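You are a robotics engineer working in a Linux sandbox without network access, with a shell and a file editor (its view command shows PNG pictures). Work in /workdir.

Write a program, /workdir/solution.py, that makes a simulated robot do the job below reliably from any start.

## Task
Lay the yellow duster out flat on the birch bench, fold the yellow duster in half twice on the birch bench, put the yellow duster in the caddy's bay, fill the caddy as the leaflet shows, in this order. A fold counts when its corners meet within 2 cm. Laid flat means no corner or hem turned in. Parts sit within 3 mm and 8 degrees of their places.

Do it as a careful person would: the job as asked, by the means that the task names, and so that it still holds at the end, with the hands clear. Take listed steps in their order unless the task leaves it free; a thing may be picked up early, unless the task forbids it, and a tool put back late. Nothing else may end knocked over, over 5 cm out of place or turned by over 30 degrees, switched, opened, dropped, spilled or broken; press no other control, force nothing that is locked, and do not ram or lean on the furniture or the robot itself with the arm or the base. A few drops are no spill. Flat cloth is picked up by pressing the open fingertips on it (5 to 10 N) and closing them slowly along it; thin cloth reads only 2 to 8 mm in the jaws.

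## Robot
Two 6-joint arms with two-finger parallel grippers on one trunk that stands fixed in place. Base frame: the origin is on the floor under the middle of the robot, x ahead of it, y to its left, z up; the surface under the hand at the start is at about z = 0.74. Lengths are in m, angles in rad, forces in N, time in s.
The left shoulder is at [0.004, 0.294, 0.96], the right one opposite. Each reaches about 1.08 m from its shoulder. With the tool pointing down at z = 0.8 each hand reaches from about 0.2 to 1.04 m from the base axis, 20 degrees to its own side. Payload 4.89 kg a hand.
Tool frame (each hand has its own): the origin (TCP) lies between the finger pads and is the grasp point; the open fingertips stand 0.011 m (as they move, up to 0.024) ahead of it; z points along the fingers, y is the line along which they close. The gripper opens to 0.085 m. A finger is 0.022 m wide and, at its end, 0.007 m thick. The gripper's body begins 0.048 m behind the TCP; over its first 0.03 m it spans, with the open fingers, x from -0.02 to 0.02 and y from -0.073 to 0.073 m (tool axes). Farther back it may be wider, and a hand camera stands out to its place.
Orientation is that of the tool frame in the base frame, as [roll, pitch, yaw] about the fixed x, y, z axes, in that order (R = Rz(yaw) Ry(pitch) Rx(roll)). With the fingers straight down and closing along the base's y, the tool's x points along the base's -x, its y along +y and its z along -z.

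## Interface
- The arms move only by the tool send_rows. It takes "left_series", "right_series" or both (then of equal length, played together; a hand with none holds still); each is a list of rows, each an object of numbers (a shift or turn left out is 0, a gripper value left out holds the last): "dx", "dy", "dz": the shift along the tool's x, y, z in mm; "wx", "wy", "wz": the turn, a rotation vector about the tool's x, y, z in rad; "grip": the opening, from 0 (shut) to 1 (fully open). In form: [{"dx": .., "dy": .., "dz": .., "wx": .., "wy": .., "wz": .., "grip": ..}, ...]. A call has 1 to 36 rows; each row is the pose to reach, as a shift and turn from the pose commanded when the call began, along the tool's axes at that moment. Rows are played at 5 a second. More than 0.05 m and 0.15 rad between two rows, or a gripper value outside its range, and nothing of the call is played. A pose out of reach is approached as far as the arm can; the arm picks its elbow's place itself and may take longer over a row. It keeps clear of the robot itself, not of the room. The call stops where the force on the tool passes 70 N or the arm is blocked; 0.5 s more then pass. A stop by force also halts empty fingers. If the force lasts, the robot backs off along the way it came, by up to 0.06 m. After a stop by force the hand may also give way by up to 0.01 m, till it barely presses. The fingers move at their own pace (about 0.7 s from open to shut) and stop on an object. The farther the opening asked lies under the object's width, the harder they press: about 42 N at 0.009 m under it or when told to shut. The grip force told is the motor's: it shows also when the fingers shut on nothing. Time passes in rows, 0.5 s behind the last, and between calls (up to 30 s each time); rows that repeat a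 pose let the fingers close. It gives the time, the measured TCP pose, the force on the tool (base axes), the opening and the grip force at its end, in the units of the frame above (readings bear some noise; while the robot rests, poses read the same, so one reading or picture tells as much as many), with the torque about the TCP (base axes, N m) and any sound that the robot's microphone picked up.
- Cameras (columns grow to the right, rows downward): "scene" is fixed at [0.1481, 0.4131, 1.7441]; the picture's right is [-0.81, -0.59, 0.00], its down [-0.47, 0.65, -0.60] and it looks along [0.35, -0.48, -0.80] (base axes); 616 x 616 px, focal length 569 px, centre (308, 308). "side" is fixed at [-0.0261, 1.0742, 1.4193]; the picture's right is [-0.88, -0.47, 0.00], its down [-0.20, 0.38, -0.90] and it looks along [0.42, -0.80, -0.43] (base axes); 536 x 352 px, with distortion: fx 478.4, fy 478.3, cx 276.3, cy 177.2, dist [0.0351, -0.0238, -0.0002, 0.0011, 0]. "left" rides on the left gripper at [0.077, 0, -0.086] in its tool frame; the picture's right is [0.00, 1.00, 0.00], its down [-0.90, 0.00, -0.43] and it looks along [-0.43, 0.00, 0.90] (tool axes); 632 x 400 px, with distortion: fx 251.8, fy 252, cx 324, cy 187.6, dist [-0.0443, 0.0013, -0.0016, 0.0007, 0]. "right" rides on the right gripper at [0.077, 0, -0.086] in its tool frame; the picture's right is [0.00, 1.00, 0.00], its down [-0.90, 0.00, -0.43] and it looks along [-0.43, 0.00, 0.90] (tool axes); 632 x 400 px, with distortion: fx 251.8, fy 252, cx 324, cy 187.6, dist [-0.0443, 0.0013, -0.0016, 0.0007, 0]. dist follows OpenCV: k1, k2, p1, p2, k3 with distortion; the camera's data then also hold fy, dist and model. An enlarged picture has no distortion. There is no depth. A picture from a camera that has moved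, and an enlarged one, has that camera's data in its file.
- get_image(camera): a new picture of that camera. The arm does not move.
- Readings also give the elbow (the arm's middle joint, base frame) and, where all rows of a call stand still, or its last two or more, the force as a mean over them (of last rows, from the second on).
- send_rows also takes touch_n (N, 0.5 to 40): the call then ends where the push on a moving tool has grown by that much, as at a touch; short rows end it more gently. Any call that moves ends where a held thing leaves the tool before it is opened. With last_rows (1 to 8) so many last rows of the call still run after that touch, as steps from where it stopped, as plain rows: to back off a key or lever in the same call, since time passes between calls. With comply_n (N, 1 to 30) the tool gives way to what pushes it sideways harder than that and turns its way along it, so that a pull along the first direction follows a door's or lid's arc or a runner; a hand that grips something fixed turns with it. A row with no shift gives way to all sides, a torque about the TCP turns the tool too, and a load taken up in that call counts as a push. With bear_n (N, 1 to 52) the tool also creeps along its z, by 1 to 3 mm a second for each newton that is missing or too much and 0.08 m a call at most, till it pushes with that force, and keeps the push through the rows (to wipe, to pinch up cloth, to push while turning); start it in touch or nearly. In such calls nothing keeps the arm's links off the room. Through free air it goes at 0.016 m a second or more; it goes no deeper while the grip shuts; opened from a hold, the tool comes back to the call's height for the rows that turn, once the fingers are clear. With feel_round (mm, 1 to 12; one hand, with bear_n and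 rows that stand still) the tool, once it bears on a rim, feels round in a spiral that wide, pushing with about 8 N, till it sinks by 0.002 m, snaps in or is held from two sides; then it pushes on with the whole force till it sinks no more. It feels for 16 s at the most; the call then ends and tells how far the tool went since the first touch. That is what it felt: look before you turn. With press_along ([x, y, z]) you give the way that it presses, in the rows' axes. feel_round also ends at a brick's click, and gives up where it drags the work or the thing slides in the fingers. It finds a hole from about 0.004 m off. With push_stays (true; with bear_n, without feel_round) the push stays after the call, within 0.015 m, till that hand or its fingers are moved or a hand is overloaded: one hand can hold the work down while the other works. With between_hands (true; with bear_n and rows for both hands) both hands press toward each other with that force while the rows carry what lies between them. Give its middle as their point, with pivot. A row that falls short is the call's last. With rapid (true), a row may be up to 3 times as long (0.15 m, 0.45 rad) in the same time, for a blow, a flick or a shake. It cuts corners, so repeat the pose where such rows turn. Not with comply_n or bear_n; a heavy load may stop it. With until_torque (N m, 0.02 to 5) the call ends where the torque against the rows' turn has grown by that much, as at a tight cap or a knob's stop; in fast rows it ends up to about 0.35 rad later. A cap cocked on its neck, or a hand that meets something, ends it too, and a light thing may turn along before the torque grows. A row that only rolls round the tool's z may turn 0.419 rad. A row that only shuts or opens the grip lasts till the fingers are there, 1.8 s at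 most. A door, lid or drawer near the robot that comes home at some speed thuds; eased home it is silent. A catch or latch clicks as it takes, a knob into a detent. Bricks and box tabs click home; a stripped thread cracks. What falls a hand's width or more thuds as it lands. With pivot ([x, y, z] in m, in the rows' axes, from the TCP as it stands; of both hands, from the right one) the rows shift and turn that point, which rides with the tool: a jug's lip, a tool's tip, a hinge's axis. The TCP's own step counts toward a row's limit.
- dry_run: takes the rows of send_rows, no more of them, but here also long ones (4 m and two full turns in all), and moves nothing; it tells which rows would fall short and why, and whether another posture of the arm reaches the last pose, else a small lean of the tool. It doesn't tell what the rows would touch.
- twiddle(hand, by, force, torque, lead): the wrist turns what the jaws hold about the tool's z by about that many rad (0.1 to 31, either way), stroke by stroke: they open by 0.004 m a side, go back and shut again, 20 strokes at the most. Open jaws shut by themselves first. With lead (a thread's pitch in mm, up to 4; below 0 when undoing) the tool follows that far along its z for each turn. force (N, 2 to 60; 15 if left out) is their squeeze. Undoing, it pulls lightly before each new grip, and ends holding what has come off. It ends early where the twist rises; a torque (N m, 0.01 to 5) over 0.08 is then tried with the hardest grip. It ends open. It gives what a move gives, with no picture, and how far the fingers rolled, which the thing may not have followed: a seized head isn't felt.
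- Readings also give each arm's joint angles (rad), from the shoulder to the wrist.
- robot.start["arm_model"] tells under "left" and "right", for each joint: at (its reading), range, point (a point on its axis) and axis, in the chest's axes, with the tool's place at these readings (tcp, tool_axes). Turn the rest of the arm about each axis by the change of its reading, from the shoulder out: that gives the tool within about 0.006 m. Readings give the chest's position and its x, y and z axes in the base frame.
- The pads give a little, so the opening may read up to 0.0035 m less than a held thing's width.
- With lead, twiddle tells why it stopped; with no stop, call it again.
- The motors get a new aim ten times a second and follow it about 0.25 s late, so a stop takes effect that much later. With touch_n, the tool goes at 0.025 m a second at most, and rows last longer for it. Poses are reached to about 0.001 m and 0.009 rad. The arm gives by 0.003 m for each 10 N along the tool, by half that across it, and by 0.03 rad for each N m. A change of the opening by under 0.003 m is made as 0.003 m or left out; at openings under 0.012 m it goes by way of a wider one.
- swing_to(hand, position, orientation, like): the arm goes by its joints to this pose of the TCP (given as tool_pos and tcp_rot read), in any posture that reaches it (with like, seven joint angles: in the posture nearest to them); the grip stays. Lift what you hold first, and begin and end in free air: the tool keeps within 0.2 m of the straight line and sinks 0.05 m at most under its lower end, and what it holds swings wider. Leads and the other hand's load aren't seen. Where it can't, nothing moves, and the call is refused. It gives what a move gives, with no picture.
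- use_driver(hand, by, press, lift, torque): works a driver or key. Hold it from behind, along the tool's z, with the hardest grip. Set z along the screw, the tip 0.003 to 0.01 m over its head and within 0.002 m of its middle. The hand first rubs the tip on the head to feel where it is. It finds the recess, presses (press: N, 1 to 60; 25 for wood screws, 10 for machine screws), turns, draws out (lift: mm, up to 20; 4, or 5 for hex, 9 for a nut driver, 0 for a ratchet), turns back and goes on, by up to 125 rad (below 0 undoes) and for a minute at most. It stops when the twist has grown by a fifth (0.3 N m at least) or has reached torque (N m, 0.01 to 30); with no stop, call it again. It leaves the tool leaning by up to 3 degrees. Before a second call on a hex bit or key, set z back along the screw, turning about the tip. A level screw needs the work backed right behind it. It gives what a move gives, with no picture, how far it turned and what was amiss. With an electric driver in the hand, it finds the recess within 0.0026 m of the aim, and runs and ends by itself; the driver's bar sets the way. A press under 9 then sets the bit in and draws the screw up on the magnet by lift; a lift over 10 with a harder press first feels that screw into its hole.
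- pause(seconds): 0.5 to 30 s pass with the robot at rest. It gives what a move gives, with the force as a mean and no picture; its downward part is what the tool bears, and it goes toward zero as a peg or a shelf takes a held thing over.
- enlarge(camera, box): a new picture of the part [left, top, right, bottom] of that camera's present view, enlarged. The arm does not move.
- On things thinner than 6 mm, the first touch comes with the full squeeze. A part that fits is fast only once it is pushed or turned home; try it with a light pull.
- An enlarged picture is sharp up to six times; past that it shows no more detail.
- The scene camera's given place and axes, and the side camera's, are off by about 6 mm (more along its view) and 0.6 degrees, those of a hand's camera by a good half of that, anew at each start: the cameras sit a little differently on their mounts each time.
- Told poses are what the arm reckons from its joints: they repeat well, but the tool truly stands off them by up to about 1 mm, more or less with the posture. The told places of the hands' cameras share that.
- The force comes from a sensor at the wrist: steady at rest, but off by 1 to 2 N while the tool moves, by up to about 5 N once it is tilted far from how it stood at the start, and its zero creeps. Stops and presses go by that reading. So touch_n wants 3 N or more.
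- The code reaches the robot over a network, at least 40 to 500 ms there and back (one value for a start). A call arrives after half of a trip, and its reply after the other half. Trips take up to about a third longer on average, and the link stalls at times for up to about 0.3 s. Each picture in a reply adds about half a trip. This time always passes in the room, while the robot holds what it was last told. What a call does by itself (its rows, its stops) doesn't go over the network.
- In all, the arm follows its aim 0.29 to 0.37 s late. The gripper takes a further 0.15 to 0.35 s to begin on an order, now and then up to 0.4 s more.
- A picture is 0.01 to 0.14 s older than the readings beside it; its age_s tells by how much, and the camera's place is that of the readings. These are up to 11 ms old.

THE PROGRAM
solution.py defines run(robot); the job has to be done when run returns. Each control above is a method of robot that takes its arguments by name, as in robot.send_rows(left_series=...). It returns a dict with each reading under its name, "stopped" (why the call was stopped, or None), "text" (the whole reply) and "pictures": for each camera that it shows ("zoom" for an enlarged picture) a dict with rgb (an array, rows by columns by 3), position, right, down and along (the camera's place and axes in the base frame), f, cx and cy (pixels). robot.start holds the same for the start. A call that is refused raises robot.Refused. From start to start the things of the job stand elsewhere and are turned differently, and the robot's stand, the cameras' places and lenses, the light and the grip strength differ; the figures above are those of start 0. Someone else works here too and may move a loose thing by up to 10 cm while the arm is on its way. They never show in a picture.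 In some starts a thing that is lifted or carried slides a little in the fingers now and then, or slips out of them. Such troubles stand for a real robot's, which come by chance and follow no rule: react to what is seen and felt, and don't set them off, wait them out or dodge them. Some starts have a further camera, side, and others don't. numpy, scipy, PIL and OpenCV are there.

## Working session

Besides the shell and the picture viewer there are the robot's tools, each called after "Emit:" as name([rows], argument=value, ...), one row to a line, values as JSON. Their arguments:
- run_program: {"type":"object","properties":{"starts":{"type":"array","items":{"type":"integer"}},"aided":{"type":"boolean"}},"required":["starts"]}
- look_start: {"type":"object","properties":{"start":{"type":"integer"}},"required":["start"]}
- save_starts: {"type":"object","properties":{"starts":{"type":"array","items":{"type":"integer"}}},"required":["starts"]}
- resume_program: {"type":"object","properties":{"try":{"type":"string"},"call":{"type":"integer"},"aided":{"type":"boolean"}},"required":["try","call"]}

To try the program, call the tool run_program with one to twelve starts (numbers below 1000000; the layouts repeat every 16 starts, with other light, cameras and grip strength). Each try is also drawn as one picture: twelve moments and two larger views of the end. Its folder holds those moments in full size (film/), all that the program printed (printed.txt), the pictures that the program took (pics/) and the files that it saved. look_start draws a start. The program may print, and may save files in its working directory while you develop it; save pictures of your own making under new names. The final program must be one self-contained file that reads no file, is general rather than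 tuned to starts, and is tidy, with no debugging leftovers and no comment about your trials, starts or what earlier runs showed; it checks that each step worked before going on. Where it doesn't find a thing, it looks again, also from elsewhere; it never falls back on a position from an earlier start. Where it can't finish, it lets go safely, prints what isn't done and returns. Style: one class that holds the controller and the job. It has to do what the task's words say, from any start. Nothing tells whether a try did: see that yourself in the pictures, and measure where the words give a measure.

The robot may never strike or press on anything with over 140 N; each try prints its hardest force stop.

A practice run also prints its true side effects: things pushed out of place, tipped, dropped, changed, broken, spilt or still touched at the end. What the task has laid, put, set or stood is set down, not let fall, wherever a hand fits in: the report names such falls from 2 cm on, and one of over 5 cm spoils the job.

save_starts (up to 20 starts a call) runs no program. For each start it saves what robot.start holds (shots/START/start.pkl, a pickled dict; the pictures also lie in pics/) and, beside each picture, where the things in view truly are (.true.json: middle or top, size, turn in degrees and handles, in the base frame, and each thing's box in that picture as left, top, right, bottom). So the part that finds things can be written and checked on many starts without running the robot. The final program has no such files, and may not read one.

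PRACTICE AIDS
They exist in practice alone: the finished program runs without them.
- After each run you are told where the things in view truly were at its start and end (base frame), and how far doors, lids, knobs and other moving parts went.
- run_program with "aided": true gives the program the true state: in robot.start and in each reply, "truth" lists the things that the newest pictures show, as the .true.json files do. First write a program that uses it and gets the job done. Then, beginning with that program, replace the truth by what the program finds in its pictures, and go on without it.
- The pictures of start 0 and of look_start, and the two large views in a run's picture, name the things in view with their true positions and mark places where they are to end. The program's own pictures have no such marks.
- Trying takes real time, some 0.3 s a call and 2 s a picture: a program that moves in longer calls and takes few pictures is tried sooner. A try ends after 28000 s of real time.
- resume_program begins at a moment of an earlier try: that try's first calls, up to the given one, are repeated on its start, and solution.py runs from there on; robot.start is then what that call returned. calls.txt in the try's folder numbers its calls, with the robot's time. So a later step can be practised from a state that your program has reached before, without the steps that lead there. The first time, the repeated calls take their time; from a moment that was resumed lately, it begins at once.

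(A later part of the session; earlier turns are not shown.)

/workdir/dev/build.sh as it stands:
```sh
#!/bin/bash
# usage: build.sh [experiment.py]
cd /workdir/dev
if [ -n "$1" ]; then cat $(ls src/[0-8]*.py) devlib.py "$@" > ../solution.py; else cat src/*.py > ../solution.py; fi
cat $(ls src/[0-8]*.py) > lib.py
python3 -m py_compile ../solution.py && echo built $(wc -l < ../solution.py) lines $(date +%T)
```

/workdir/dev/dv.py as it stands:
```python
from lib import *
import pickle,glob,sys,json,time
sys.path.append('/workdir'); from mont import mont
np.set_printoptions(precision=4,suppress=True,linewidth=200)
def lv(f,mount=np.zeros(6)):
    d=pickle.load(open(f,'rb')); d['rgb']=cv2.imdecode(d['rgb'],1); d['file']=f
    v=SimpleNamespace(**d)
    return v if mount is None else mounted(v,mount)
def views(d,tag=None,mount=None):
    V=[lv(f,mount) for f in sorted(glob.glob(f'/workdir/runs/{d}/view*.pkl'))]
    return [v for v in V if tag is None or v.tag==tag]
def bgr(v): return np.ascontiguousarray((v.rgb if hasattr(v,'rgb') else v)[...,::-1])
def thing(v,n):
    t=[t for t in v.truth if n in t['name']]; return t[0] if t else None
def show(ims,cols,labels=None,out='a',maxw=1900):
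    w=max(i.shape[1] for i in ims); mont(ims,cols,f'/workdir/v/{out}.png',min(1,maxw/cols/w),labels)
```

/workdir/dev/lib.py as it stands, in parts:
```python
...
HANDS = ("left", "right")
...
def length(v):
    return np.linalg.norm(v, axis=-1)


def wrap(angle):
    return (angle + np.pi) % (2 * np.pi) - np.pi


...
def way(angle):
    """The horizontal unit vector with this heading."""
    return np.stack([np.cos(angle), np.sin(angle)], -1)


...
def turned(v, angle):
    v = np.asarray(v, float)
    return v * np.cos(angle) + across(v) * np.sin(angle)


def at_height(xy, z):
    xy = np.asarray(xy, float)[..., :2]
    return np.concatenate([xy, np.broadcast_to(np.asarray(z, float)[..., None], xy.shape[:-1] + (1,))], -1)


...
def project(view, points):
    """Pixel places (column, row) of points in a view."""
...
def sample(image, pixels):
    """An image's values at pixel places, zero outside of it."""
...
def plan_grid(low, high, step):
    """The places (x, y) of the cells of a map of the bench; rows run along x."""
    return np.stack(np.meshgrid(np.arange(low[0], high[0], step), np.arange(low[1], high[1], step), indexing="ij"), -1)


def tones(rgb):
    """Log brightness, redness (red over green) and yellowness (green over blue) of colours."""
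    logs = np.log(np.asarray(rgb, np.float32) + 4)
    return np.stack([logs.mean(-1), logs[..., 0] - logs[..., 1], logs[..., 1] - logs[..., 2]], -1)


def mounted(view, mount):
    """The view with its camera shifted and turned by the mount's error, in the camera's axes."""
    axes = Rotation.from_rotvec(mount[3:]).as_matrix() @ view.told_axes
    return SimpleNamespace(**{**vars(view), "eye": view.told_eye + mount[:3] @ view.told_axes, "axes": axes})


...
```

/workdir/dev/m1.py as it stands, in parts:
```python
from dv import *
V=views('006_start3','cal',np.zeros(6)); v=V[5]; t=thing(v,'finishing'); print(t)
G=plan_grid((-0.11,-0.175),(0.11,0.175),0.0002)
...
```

View /workdir/v/a.png

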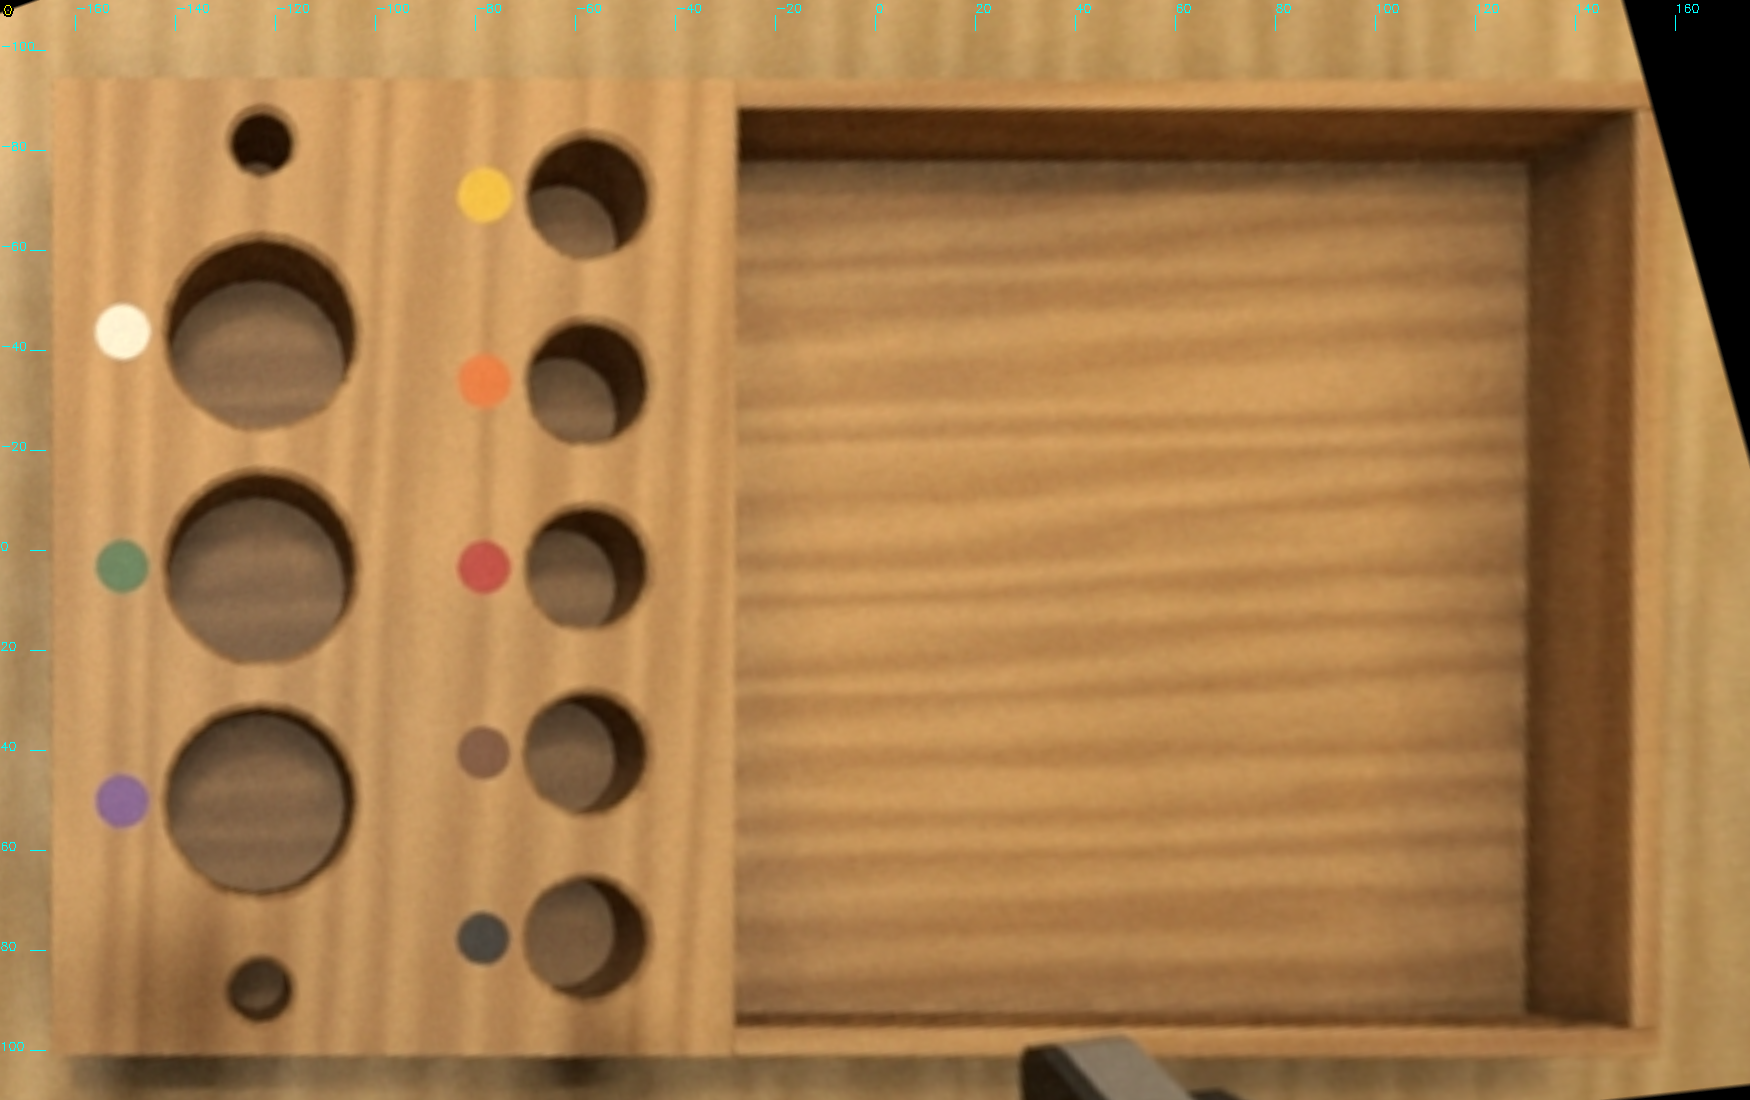

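```bash
cd /workdir/dev; cat > src/30_caddy.py <<'E'


# ---------------------------------------------------------------- the caddy

# The caddy's frame: origin in its middle, y from the sockets toward the bay.
CADDY_TOP = 0.7685
CADDY_HALF = (0.100, 0.165)
BAY_MIDDLE = (0.0, 0.0675)
BAY_FLOOR = 0.747
DOT_RADIUS = 0.0054
# The coloured dot before each socket, and how its tones differ from the wood's.
DOTS = {"pine": ((-0.076, -0.0765), (-0.02, -0.06, 0.55)),
        "cherry": ((-0.038, -0.0765), (-0.15, 0.36, 0.10)),
        "mahogany": ((0.0, -0.0765), (-0.38, 0.62, -0.38)),
        "walnut": ((0.038, -0.0765), (-0.45, 0.05, -0.20)),
        "ebony": ((0.076, -0.0765), (-0.80, -0.26, -0.38)),
        "clear": ((-0.048, -0.1505), (0.42, -0.22, -0.35)),
        "dark": ((0.0, -0.1505), (-0.28, -0.55, -0.15)),
        "gilt": ((0.048, -0.1505), (-0.15, 0.04, -0.90))}
DOT_PLACES = np.array([place for place, _ in DOTS.values()])
DOT_TONES = np.array([tone for _, tone in DOTS.values()])


def on_caddy(caddy, local, z=CADDY_TOP):
    return at_height(caddy[:2] + turned(local, caddy[2]), z)


def likeness(contrast, expected):
    """From 0 to 1: how well a difference of tones matches the expected one."""
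    along = contrast @ expected / length(expected)
    return np.clip(along / (0.5 * length(expected)), 0, 1) * (along / (length(contrast) + 1e-6)) ** 4


def search_caddy(view, low, high):
    """The caddy's rough pose inside a rectangle of the bench, by the pattern of its dots, and their number."""
    step = 0.002
    grid = plan_grid(low, high, step)
    top = tones(sample(view.rgb, project(view, at_height(grid, CADDY_TOP))))
    ring = np.abs(length(plan_grid((-5, -5), (6, 6), 1)) - 4.2) < 0.6
    around = np.stack([ndimage.median_filter(top[..., k], footprint=ring) for k in range(3)], -1)
    contrast = cv2.GaussianBlur(top, (0, 0), 0.8) - around
    maps = [cv2.copyMakeBorder(cv2.GaussianBlur(cv2.dilate(likeness(contrast, tone), np.ones((2, 2))), (0, 0), 0.7),
                               40, 40, 40, 40, cv2.BORDER_CONSTANT) for tone in DOT_TONES]
    middle = DOT_PLACES.mean(0)
    best = (-1.0, None)
    for yaw in np.radians(np.arange(0, 360, 2)):
        shifts = np.round(turned(DOT_PLACES - middle, yaw) / step).astype(int) + 40
        total = sum(m[i:i + len(grid), j:j + grid.shape[1]] for m, (i, j) in zip(maps, shifts))
        cell = np.unravel_index(np.argmax(total), total.shape)
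        if total[cell] > best[0]:
            best = (total[cell], np.array([*(grid[cell] - step / 2 - turned(middle, yaw)), yaw]))
    return best[1], best[0]


def sight_dots(view, caddy):
    """The numbers and the pixel places of those dots that the view shows whole, near where they are expected."""
    rays = way(np.linspace(0, 2 * np.pi, 32, endpoint=False))
    radii = np.arange(0.0015, 0.0095, 0.0002)
    shifts = plan_grid((-0.005, -0.005), (0.0051, 0.0051), 0.001).reshape(-1, 2)
    found = []
    for number, (middle, expected) in enumerate(zip(on_caddy(caddy, DOT_PLACES)[:, :2], DOT_TONES)):
        def tones_at(places):
            return tones(sample(view.rgb, project(view, at_height(places, CADDY_TOP))))

        def rim_likeness(places):
            inside, outside = (tones_at(places[..., None, :] + rays * r) for r in (0.0038, 0.007))
            return likeness(inside - outside, expected).mean(-1)

        middle = middle + shifts[np.argmax(rim_likeness(middle + shifts))]
        for _ in range(3):
            profile = tones_at(middle + rays[:, None] * radii[:, None]) @ expected
            fall = np.maximum(-ndimage.gaussian_filter1d(profile, 2, axis=1, order=1, mode="nearest"), 0)
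            fall = (fall * np.exp(-((radii - DOT_RADIUS) / 0.003) ** 2)) ** 4 + 1e-20
            rim = fall @ radii / fall.sum(1)
            design, weights = np.column_stack([rays, np.ones(32)]), np.ones(32)
            for _ in range(4):
                fit = np.linalg.lstsq(design * weights[:, None], rim * weights, rcond=None)[0]
                weights = 1 / np.hypot(1, (rim - design @ fit) / 0.0002)
            middle = middle + fit[:2]
        round_enough = np.mean(np.abs(rim - design @ fit) < 0.0006) > 0.75 and abs(fit[2] - DOT_RADIUS) < 0.0008
        if round_enough and rim_likeness(middle) > 0.5:
            found.append((number, project(view, at_height(middle, CADDY_TOP))))
    return [number for number, _ in found], np.array([pixel for _, pixel in found]).reshape(-1, 2)


def fit_caddy(sightings, caddy, mount=None):
    """Fit the caddy's pose to sightings (view, dot numbers, pixels); given a mount, the camera's error too.

    Returns the pose, the mount and the typical miss in m.
    """
    def misses(values):
        result = []
        for view, numbers, pixels in sightings:
            view = view if mount is None else mounted(view, values[3:])
            dots = on_caddy(values[:3], DOT_PLACES[numbers])
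            depth = (dots - view.eye) @ view.axes[2]
            result.append(((project(view, dots) - pixels) * depth[:, None] / view.focal[0]).ravel())
        return np.concatenate(result)

    def costs(values):
        prior = [] if mount is None else values[3:] / np.repeat([0.004, 0.007], 3)
        return np.concatenate([misses(values) / 0.0003, prior])

    first = caddy if mount is None else np.concatenate([caddy, mount])
    values = optimize.least_squares(costs, first, loss="soft_l1", x_scale=0.001).x
    return values[:3], values[3:], np.sqrt(np.mean(misses(values) ** 2))
E
./build.sh; cat > m2.py <<'E'
from dv import *
import lib
S=[]
for d in ('006_start0','006_start3','006_start7'):
    for v in views(d,'survey',np.zeros(6)):
        t=time.time(); c,s=search_caddy(v,(0.25,-0.35),(0.85,0.3)); print(d,v.hand,c,np.degrees(wrap(c[2])),s,time.time()-t)
    for h in HANDS:
        V=[v for v in views(d,'cal',np.zeros(6)) if v.hand==h]; sg=[]
        for v in V:
            c,s=search_caddy(v,(0.25,-0.35),(0.85,0.3)); n,p=sight_dots(v,c); sg.append((v,n,p)); print('   ',c,s,n)
        c,m,e=fit_caddy(sg,c,np.zeros(6)); print(h,c,np.degrees(wrap(c[2])),m,e*1000,thing(v,'finishing')['centre']); S.append((sg,c,m))
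def res(x,pr=False):
    g=x[:5]; lib.DOT_PLACES[:5,0]=np.arange(-2,3)*g[0]; lib.DOT_PLACES[5:,0]=np.arange(-1,2)*g[1]; lib.DOT_PLACES[5:,1]=g[2]; R=[]
    for k,(sg,_,_) in enumerate(S):
        y=x[5+9*k:14+9*k]
        for v,n,p in sg:
            v=mounted(v,y[3:]); D=on_caddy(y[:3],lib.DOT_PLACES[n],g[3]); R.append(((project(v,D)-p)*((D-v.eye)@v.axes[2])[:,None]/v.focal[0]).ravel()/0.0003)
        R.append(y[3:]/np.repeat([.004,.007],3))
    return np.concatenate(R)
x=optimize.least_squares(res,np.concatenate([[.038,.048,-.1505,.7685,0]]+[np.r_[c,m] for _,c,m in S]),x_scale=.001).x
print(x[:5]*1000,res(x).std()*.3); print(x[5:].reshape(-1,9)*1000)
E
python3 m2.py
```

```text
built 438 lines 13:43:16
006_start0 left [0.488  0.0569 5.5851] -39.99999999999996 7.1672015181609225 0.21929669380187988
006_start0 right [0.482  0.0449 5.5851] -39.99999999999996 7.244113215776773 0.21956181526184082
006_start0 left [0.488  0.0629 5.5851] -39.99999999999996 6.053476864053352 0.21849727630615234
    [0.484  0.0549 5.5851] 7.009811810371448 [0, 1, 2, 4, 5, 6, 7]
    [0.48   0.0549 5.5851] 7.606522771881342 [0, 1, 2, 3, 4, 5, 6, 7]
    [0.48   0.0489 5.5851] 7.5849302379243255 [0, 1, 2, 3, 4, 5, 6, 7]
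left [0.4809 0.053  5.5857] -39.96196936536897 [-0.0012 -0.0003 -0.0069 -0.0026  0.0031  0.0005] 0.13910209981010138 [0.479, 0.053, 0.754]
    [0.482  0.0529 5.5851] 7.689146302249055 [0, 1, 2, 3, 4, 5, 6, 7]
    [0.478  0.0549 5.5851] 7.727521187815086 [0, 1, 2, 3, 4, 5, 6, 7]
    [0.48   0.0509 5.5851] 7.758826830445265 [0, 1, 2, 3, 4, 5, 6, 7]
right [0.4797 0.0531 5.5894] -39.75189699040924 [-0.0017 -0.0018 -0.0057  0.0049 -0.0054 -0.0003] 0.10346522503750942 [0.479, 0.053, 0.754]
006_start3 left [ 0.5732 -0.0346  4.6775] -91.99999999999997 6.829477299982716 0.22662687301635742
006_start3 right [ 0.5812 -0.0366  4.6775] -91.99999999999997 7.465324174014748 0.22868776321411133
006_start3 left [ 0.5732 -0.0406  4.6775] -91.99999999999997 5.8261163972502175 0.22680115699768066
    [ 0.5733 -0.029   4.7124] 7.4784055743400035 [0, 1, 2, 3, 4, 5, 6, 7]
    [ 0.5792 -0.0326  4.6775] 7.641922485077384 [0, 1, 2, 3, 4, 5, 6, 7]
    [ 0.5732 -0.0286  4.6775] 7.6344739963955925 [0, 1, 2, 3, 4, 5, 6, 7]
left [ 0.5757 -0.0311  4.6781] -91.9637307472405 [ 0.0032 -0.001   0.004   0.004   0.0002 -0.    ] 0.06614136140314361 [0.576, -0.031, 0.754]
    [ 0.5812 -0.0326  4.6775] 7.748082122156469 [0, 1, 2, 3, 4, 5, 6, 7]
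    [ 0.5772 -0.0266  4.6775] 7.8137675738182875 [0, 1, 2, 3, 4, 5, 6, 7]
    [ 0.5752 -0.0346  4.6775] 7.878016359217529 [0, 1, 2, 3, 4, 5, 6, 7]
right [ 0.5769 -0.0302  4.6769] -92.03089831186185 [ 0.0025 -0.0026 -0.0056  0.0005 -0.0024  0.0011] 0.18620931026257706 [0.576, -0.031, 0.754]
006_start7 left [ 0.545  -0.0077  1.501 ] 86.0 6.509251326519214 0.2542581558227539
006_start7 right [ 0.549  -0.0137  1.501 ] 86.0 6.162604412075634 0.25597548484802246
006_start7 left [ 0.545  -0.0117  1.501 ] 86.0 5.784009963697776 0.25199389457702637
    [ 0.545  -0.0077  1.501 ] 7.709577506579782 [0, 1, 2, 3, 4, 5, 6, 7]
    [ 0.547  -0.0077  1.501 ] 7.608130856885558 [0, 1, 2, 3, 4, 5, 6, 7]
    [ 0.547  -0.0057  1.501 ] 7.512444374705553 [0, 1, 2, 3, 4, 5, 6, 7]
left [ 0.5461 -0.0078  1.5056] 86.26343821909175 [ 0.0009 -0.0001  0.0085 -0.0024  0.0016  0.0001] 0.07914903862376678 [0.546, -0.008, 0.754]
    [ 0.549  -0.0097  1.501 ] 7.798350666456391 [0, 1, 2, 3, 4, 5, 6, 7]
    [ 0.547  -0.0057  1.501 ] 7.712542409747115 [0, 1, 2, 3, 4, 5, 6, 7]
    [ 0.545  -0.0097  1.501 ] 7.7342944370849995 [0, 1, 2, 3, 4, 5, 6, 7]
right [ 0.5461 -0.0081  1.504 ] 86.17381594452493 [-0.0003 -0.0009 -0.0016 -0.0012 -0.0066  0.0019] 0.23603609781005327 [0.546, -0.008, 0.754]
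[   37.7441    47.6757  -150.0028   769.1817 31901.1477] 0.14649108284404697
[[ 480.7436   53.0479 5585.631    -1.2428   -0.532    -5.7572   -2.9848    3.0619    0.4389]
 [ 479.5742   52.9445 5589.3766   -1.6091   -2.0557   -4.4851    4.4503   -5.1124   -0.0305]
 [ 575.553   -30.9997 4678.4231    3.0012   -1.2666    5.119     3.7244   -0.5627    0.12  ]
 [ 576.7289  -30.225  4677.4964    2.5898   -2.8614   -4.4419    0.5311   -2.1381    1.6001]
 [ 546.0841   -7.6891 1505.1967    0.8384   -0.5875    9.4913   -1.7947    1.5668   -0.2362]
 [ 546.0615   -8.3296 1504.8684   -0.3246   -1.3932   -0.5374   -0.702    -6.8958    2.6089]]
```

```bash
cd /workdir; ls; ls dev dev/src; cat dev/build.sh; cat dev/src/00_head.py dev/src/10_geom.py dev/src/20_cam.py
```

```text
__pycache__
dev
mont.py
pics
runs
shots
solution.py
start0
tab.py
v
dev:
base.py
build.sh
chk_ik.py
cl0.py
col.py
devlib.py
dv.py
e1.py
e2.py
e3.py
lib.py
m1.py
m2.py
room.py
src
vl.py
vl2.py

dev/src:
00_head.py
10_geom.py
20_cam.py
30_caddy.py
50_ctl.py
90_run.py
#!/bin/bash
# usage: build.sh [experiment.py]
cd /workdir/dev
if [ -n "$1" ]; then cat $(ls src/[0-8]*.py) devlib.py "$@" > ../solution.py; else cat src/*.py > ../solution.py; fi
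cat $(ls src/[0-8]*.py) > lib.py
python3 -m py_compile ../solution.py && echo built $(wc -l < ../solution.py) lines $(date +%T)
"""Lay out and fold a duster, put it in a caddy, and fill the caddy with bottles, jars and brushes.

A hand's pose is the vector [x, y, z, yaw, lean x, lean y]: the tool points down, is turned by
yaw about the vertical (at 0 its camera is on the robot's side) and then leans so that the
fingers point along the horizontal vector 'lean', by that vector's length in rad.
"""
import itertools
from types import SimpleNamespace

import cv2
import numpy as np
from scipy import ndimage, optimize
from scipy.spatial.transform import Rotation

BENCH = 0.74                       # height of the bench top
BENCH_SIZE = (0.81, 1.31)
HANDS = ("left", "right")
OPEN = 0.085
DOWN = np.diag([-1.0, 1.0, -1.0])
UP = np.array([0.0, 0.0, 1.0])


# ---------------------------------------------------------------- geometry

def unit(v):
    v = np.asarray(v, float)
    return v / np.maximum(np.linalg.norm(v, axis=-1, keepdims=True), 1e-12)


def length(v):
    return np.linalg.norm(v, axis=-1)


def wrap(angle):
    return (angle + np.pi) % (2 * np.pi) - np.pi


def heading(v):
    v = np.asarray(v)
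    return np.arctan2(v[..., 1], v[..., 0])


def way(angle):
    """The horizontal unit vector with this heading."""
    return np.stack([np.cos(angle), np.sin(angle)], -1)


def across(v):
    """A horizontal vector turned a quarter turn to the left."""
    v = np.asarray(v)
    return np.stack([-v[..., 1], v[..., 0]], -1)


def turned(v, angle):
    v = np.asarray(v, float)
    return v * np.cos(angle) + across(v) * np.sin(angle)


def at_height(xy, z):
    xy = np.asarray(xy, float)[..., :2]
    return np.concatenate([xy, np.broadcast_to(np.asarray(z, float)[..., None], xy.shape[:-1] + (1,))], -1)


def pose_of(place, yaw=0.0, lean=(0.0, 0.0)):
    return np.array([*place, yaw, *lean], float)


def raised(pose, by):
    return pose + np.array([0, 0, by, 0, 0, 0])


def axes_of(pose):
    """The tool's axes (as columns) at a pose, or at each of many."""
    pose = np.asarray(pose, float)
    flat = pose.reshape(-1, 6)
    swing = Rotation.from_rotvec(np.stack([flat[:, 5], -flat[:, 4], 0 * flat[:, 4]], 1))
    twist = Rotation.from_rotvec(flat[:, 3:4] * UP)
    return ((swing * twist).as_matrix() @ DOWN).reshape(pose.shape[:-1] + (3, 3))


def pose_from(place, axes):
    lean = unit(axes[:2, 2]) * np.arccos(np.clip(-axes[2, 2], -1, 1))
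    twist = Rotation.from_rotvec([-lean[1], lean[0], 0]).as_matrix() @ axes @ DOWN
    return pose_of(place, heading(twist[:, 0]), lean)


def tip_reach(opening):
    """How far the fingertips stand ahead of the TCP at this opening."""
    return np.sqrt(0.0575 ** 2 - (opening / 2 - 0.0055) ** 2) - 0.033


def hand_balls(opening):
    """Balls (x, y, z, radius in the tool frame) that cover the gripper and its camera."""
    half, tip = opening / 2, tip_reach(opening)
    balls = [(0, 0, -0.092, 0.040), (0, 0, -0.125, 0.042), (0.05, 0, -0.112, 0.018)]
    balls += [(0.082 + dx, dy, -0.098 + dx * 0.48, 0.019) for dx in (-0.011, 0.011) for dy in (-0.011, 0.011)]
    for side in (-1, 1):
        balls += [(x, side * (half + 0.0037), tip - z, 0.0037)
                  for x in (-0.0075, 0, 0.0075) for z in (0.0037, 0.010, 0.017, 0.025, 0.033)]
        balls += [(x, side * (half + y), tip - z, r) for x in (-0.007, 0.007)
                  for y, z, r in ((0.006, 0.030, 0.006), (0.009, 0.039, 0.008), (0.018, 0.048, 0.009),
                                  (0.024, 0.058, 0.008))]
        balls += [(0, side * (0.045 + half * 0.35), -0.062, 0.016), (0, side * (0.012 + half / 2), -0.058, 0.02)]
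    return np.array(balls)


def arm_balls(shoulder, poses):
    """Balls that cover the arm at each pose, their radii, and how far each pose is within reach.

    The arm is solved in the posture that it starts in, with the elbow up.
    """
    side = np.sign(shoulder[1])
    axes = axes_of(poses)
    along = axes[:, :, 2]
    wrist = poses[:, :3] - 0.242 * along
    span = length(wrist[:, :2] - shoulder[:2])
    pan = heading(wrist[:, :2] - shoulder[:2]) + side * np.arcsin(np.minimum(0.134 / span, 1))
    ahead = at_height(way(pan), 0.0)
    inward = -side * np.cross(UP, ahead)
    link = unit(np.cross(along, -side * inward))
    knuckle = wrist - 0.1 * link
    out, up = np.sum((knuckle - shoulder) * ahead, 1), knuckle[:, 2] - shoulder[2]
    reach = np.hypot(out, up)
    rise = np.arctan2(up, out) + np.arccos(np.clip((0.425 ** 2 + reach ** 2 - 0.392 ** 2) / (0.85 * reach), -1, 1))
    elbow = shoulder + 0.425 * (np.cos(rise)[:, None] * ahead + np.sin(rise)[:, None] * UP)
    forearm_end = knuckle - 0.134 * inward
    roll = np.arctan2(np.sum(np.cross(link, axes[:, :, 0]) * along, 1), -np.sum(link * axes[:, :, 0], 1))
    within = np.min([0.812 - reach, reach - 0.16, out - 0.07, span - 0.19, (2.98 - np.abs(roll)) * 0.1], 0)
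    capsules = [(shoulder + 0.04 * inward, shoulder + 0.16 * inward, 0.062, 3),
                (shoulder + 0.138 * inward, elbow + 0.138 * inward, 0.052, 8),
                (elbow + 0.15 * inward, elbow + 0.02 * inward, 0.06, 3),
                (elbow + 0.007 * inward, forearm_end + 0.007 * inward, 0.041, 10),
                (forearm_end - 0.013 * inward, knuckle, 0.042, 5),
                (knuckle - 0.02 * link, wrist, 0.042, 4),
                (wrist - 0.02 * along, wrist + 0.09 * along, 0.043, 4)]
    centres = np.stack([a + (b - a) * t for a, b, _, n in capsules for t in np.linspace(0, 1, n)], 1)
    return centres, np.array([r for _, _, r, n in capsules for _ in range(n)]), within


def box_gap(points, centre, yaw, half):
    """Distance of points from a box that is turned about the vertical."""
    offset = points - centre
    local = np.concatenate([turned(offset[..., :2], -yaw), offset[..., 2:]], -1)
    beyond = np.abs(local) - half
    return length(np.maximum(beyond, 0)) + np.minimum(beyond.max(-1), 0)


def cylinder_gap(points, foot, axis, height, radius):
    offset = points - foot
    up = offset @ axis
    beyond = np.stack([length(offset - up[..., None] * axis) - radius, np.abs(up - height / 2) - height / 2], -1)
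    return length(np.maximum(beyond, 0)) + np.minimum(beyond.max(-1), 0)


# ---------------------------------------------------------------- pictures

def project(view, points):
    """Pixel places (column, row) of points in a view."""
    local = (np.asarray(points, float) - view.eye) @ view.axes.T
    depth = np.maximum(local[..., 2], 1e-3)
    x, y = np.clip(local[..., 0] / depth, -2, 2), np.clip(local[..., 1] / depth, -2, 2)
    k1, k2, p1, p2, k3 = view.dist
    r2 = x * x + y * y
    gain = 1 + r2 * (k1 + r2 * (k2 + r2 * k3))
    u = x * gain + 2 * p1 * x * y + p2 * (r2 + 2 * x * x)
    v = y * gain + p1 * (r2 + 2 * y * y) + 2 * p2 * x * y
    return np.stack([u * view.focal[0], v * view.focal[1]], -1) + view.centre


def sample(image, pixels):
    """An image's values at pixel places, zero outside of it."""
    flat = np.asarray(pixels, np.float32).reshape(-1, 2)
    count = len(flat)
    grid = np.resize(flat, (-(-count // 1024), 1024, 2))
    values = cv2.remap(image, grid, None, cv2.INTER_LINEAR).reshape((-1,) + image.shape[2:])
    return values[:count].reshape(np.shape(pixels)[:-1] + image.shape[2:])


def plan_grid(low, high, step):
    """The places (x, y) of the cells of a map of the bench; rows run along x."""
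    return np.stack(np.meshgrid(np.arange(low[0], high[0], step), np.arange(low[1], high[1], step), indexing="ij"), -1)


def tones(rgb):
    """Log brightness, redness (red over green) and yellowness (green over blue) of colours."""
    logs = np.log(np.asarray(rgb, np.float32) + 4)
    return np.stack([logs.mean(-1), logs[..., 0] - logs[..., 1], logs[..., 1] - logs[..., 2]], -1)


def mounted(view, mount):
    """The view with its camera shifted and turned by the mount's error, in the camera's axes."""
    axes = Rotation.from_rotvec(mount[3:]).as_matrix() @ view.told_axes
    return SimpleNamespace(**{**vars(view), "eye": view.told_eye + mount[:3] @ view.told_axes, "axes": axes})


def view_from(picture):
    left, _, right = np.linalg.svd(np.array([picture["right"], picture["down"], picture["along"]], float))
    return SimpleNamespace(rgb=np.ascontiguousarray(picture["rgb"]), told_eye=np.array(picture["position"], float),
                           told_axes=left @ right, focal=(picture["f"], picture.get("fy", picture["f"])),
                           centre=np.array([picture["cx"], picture["cy"]]) - 0.5,
                           dist=np.array(picture.get("dist", np.zeros(5)), float))
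```

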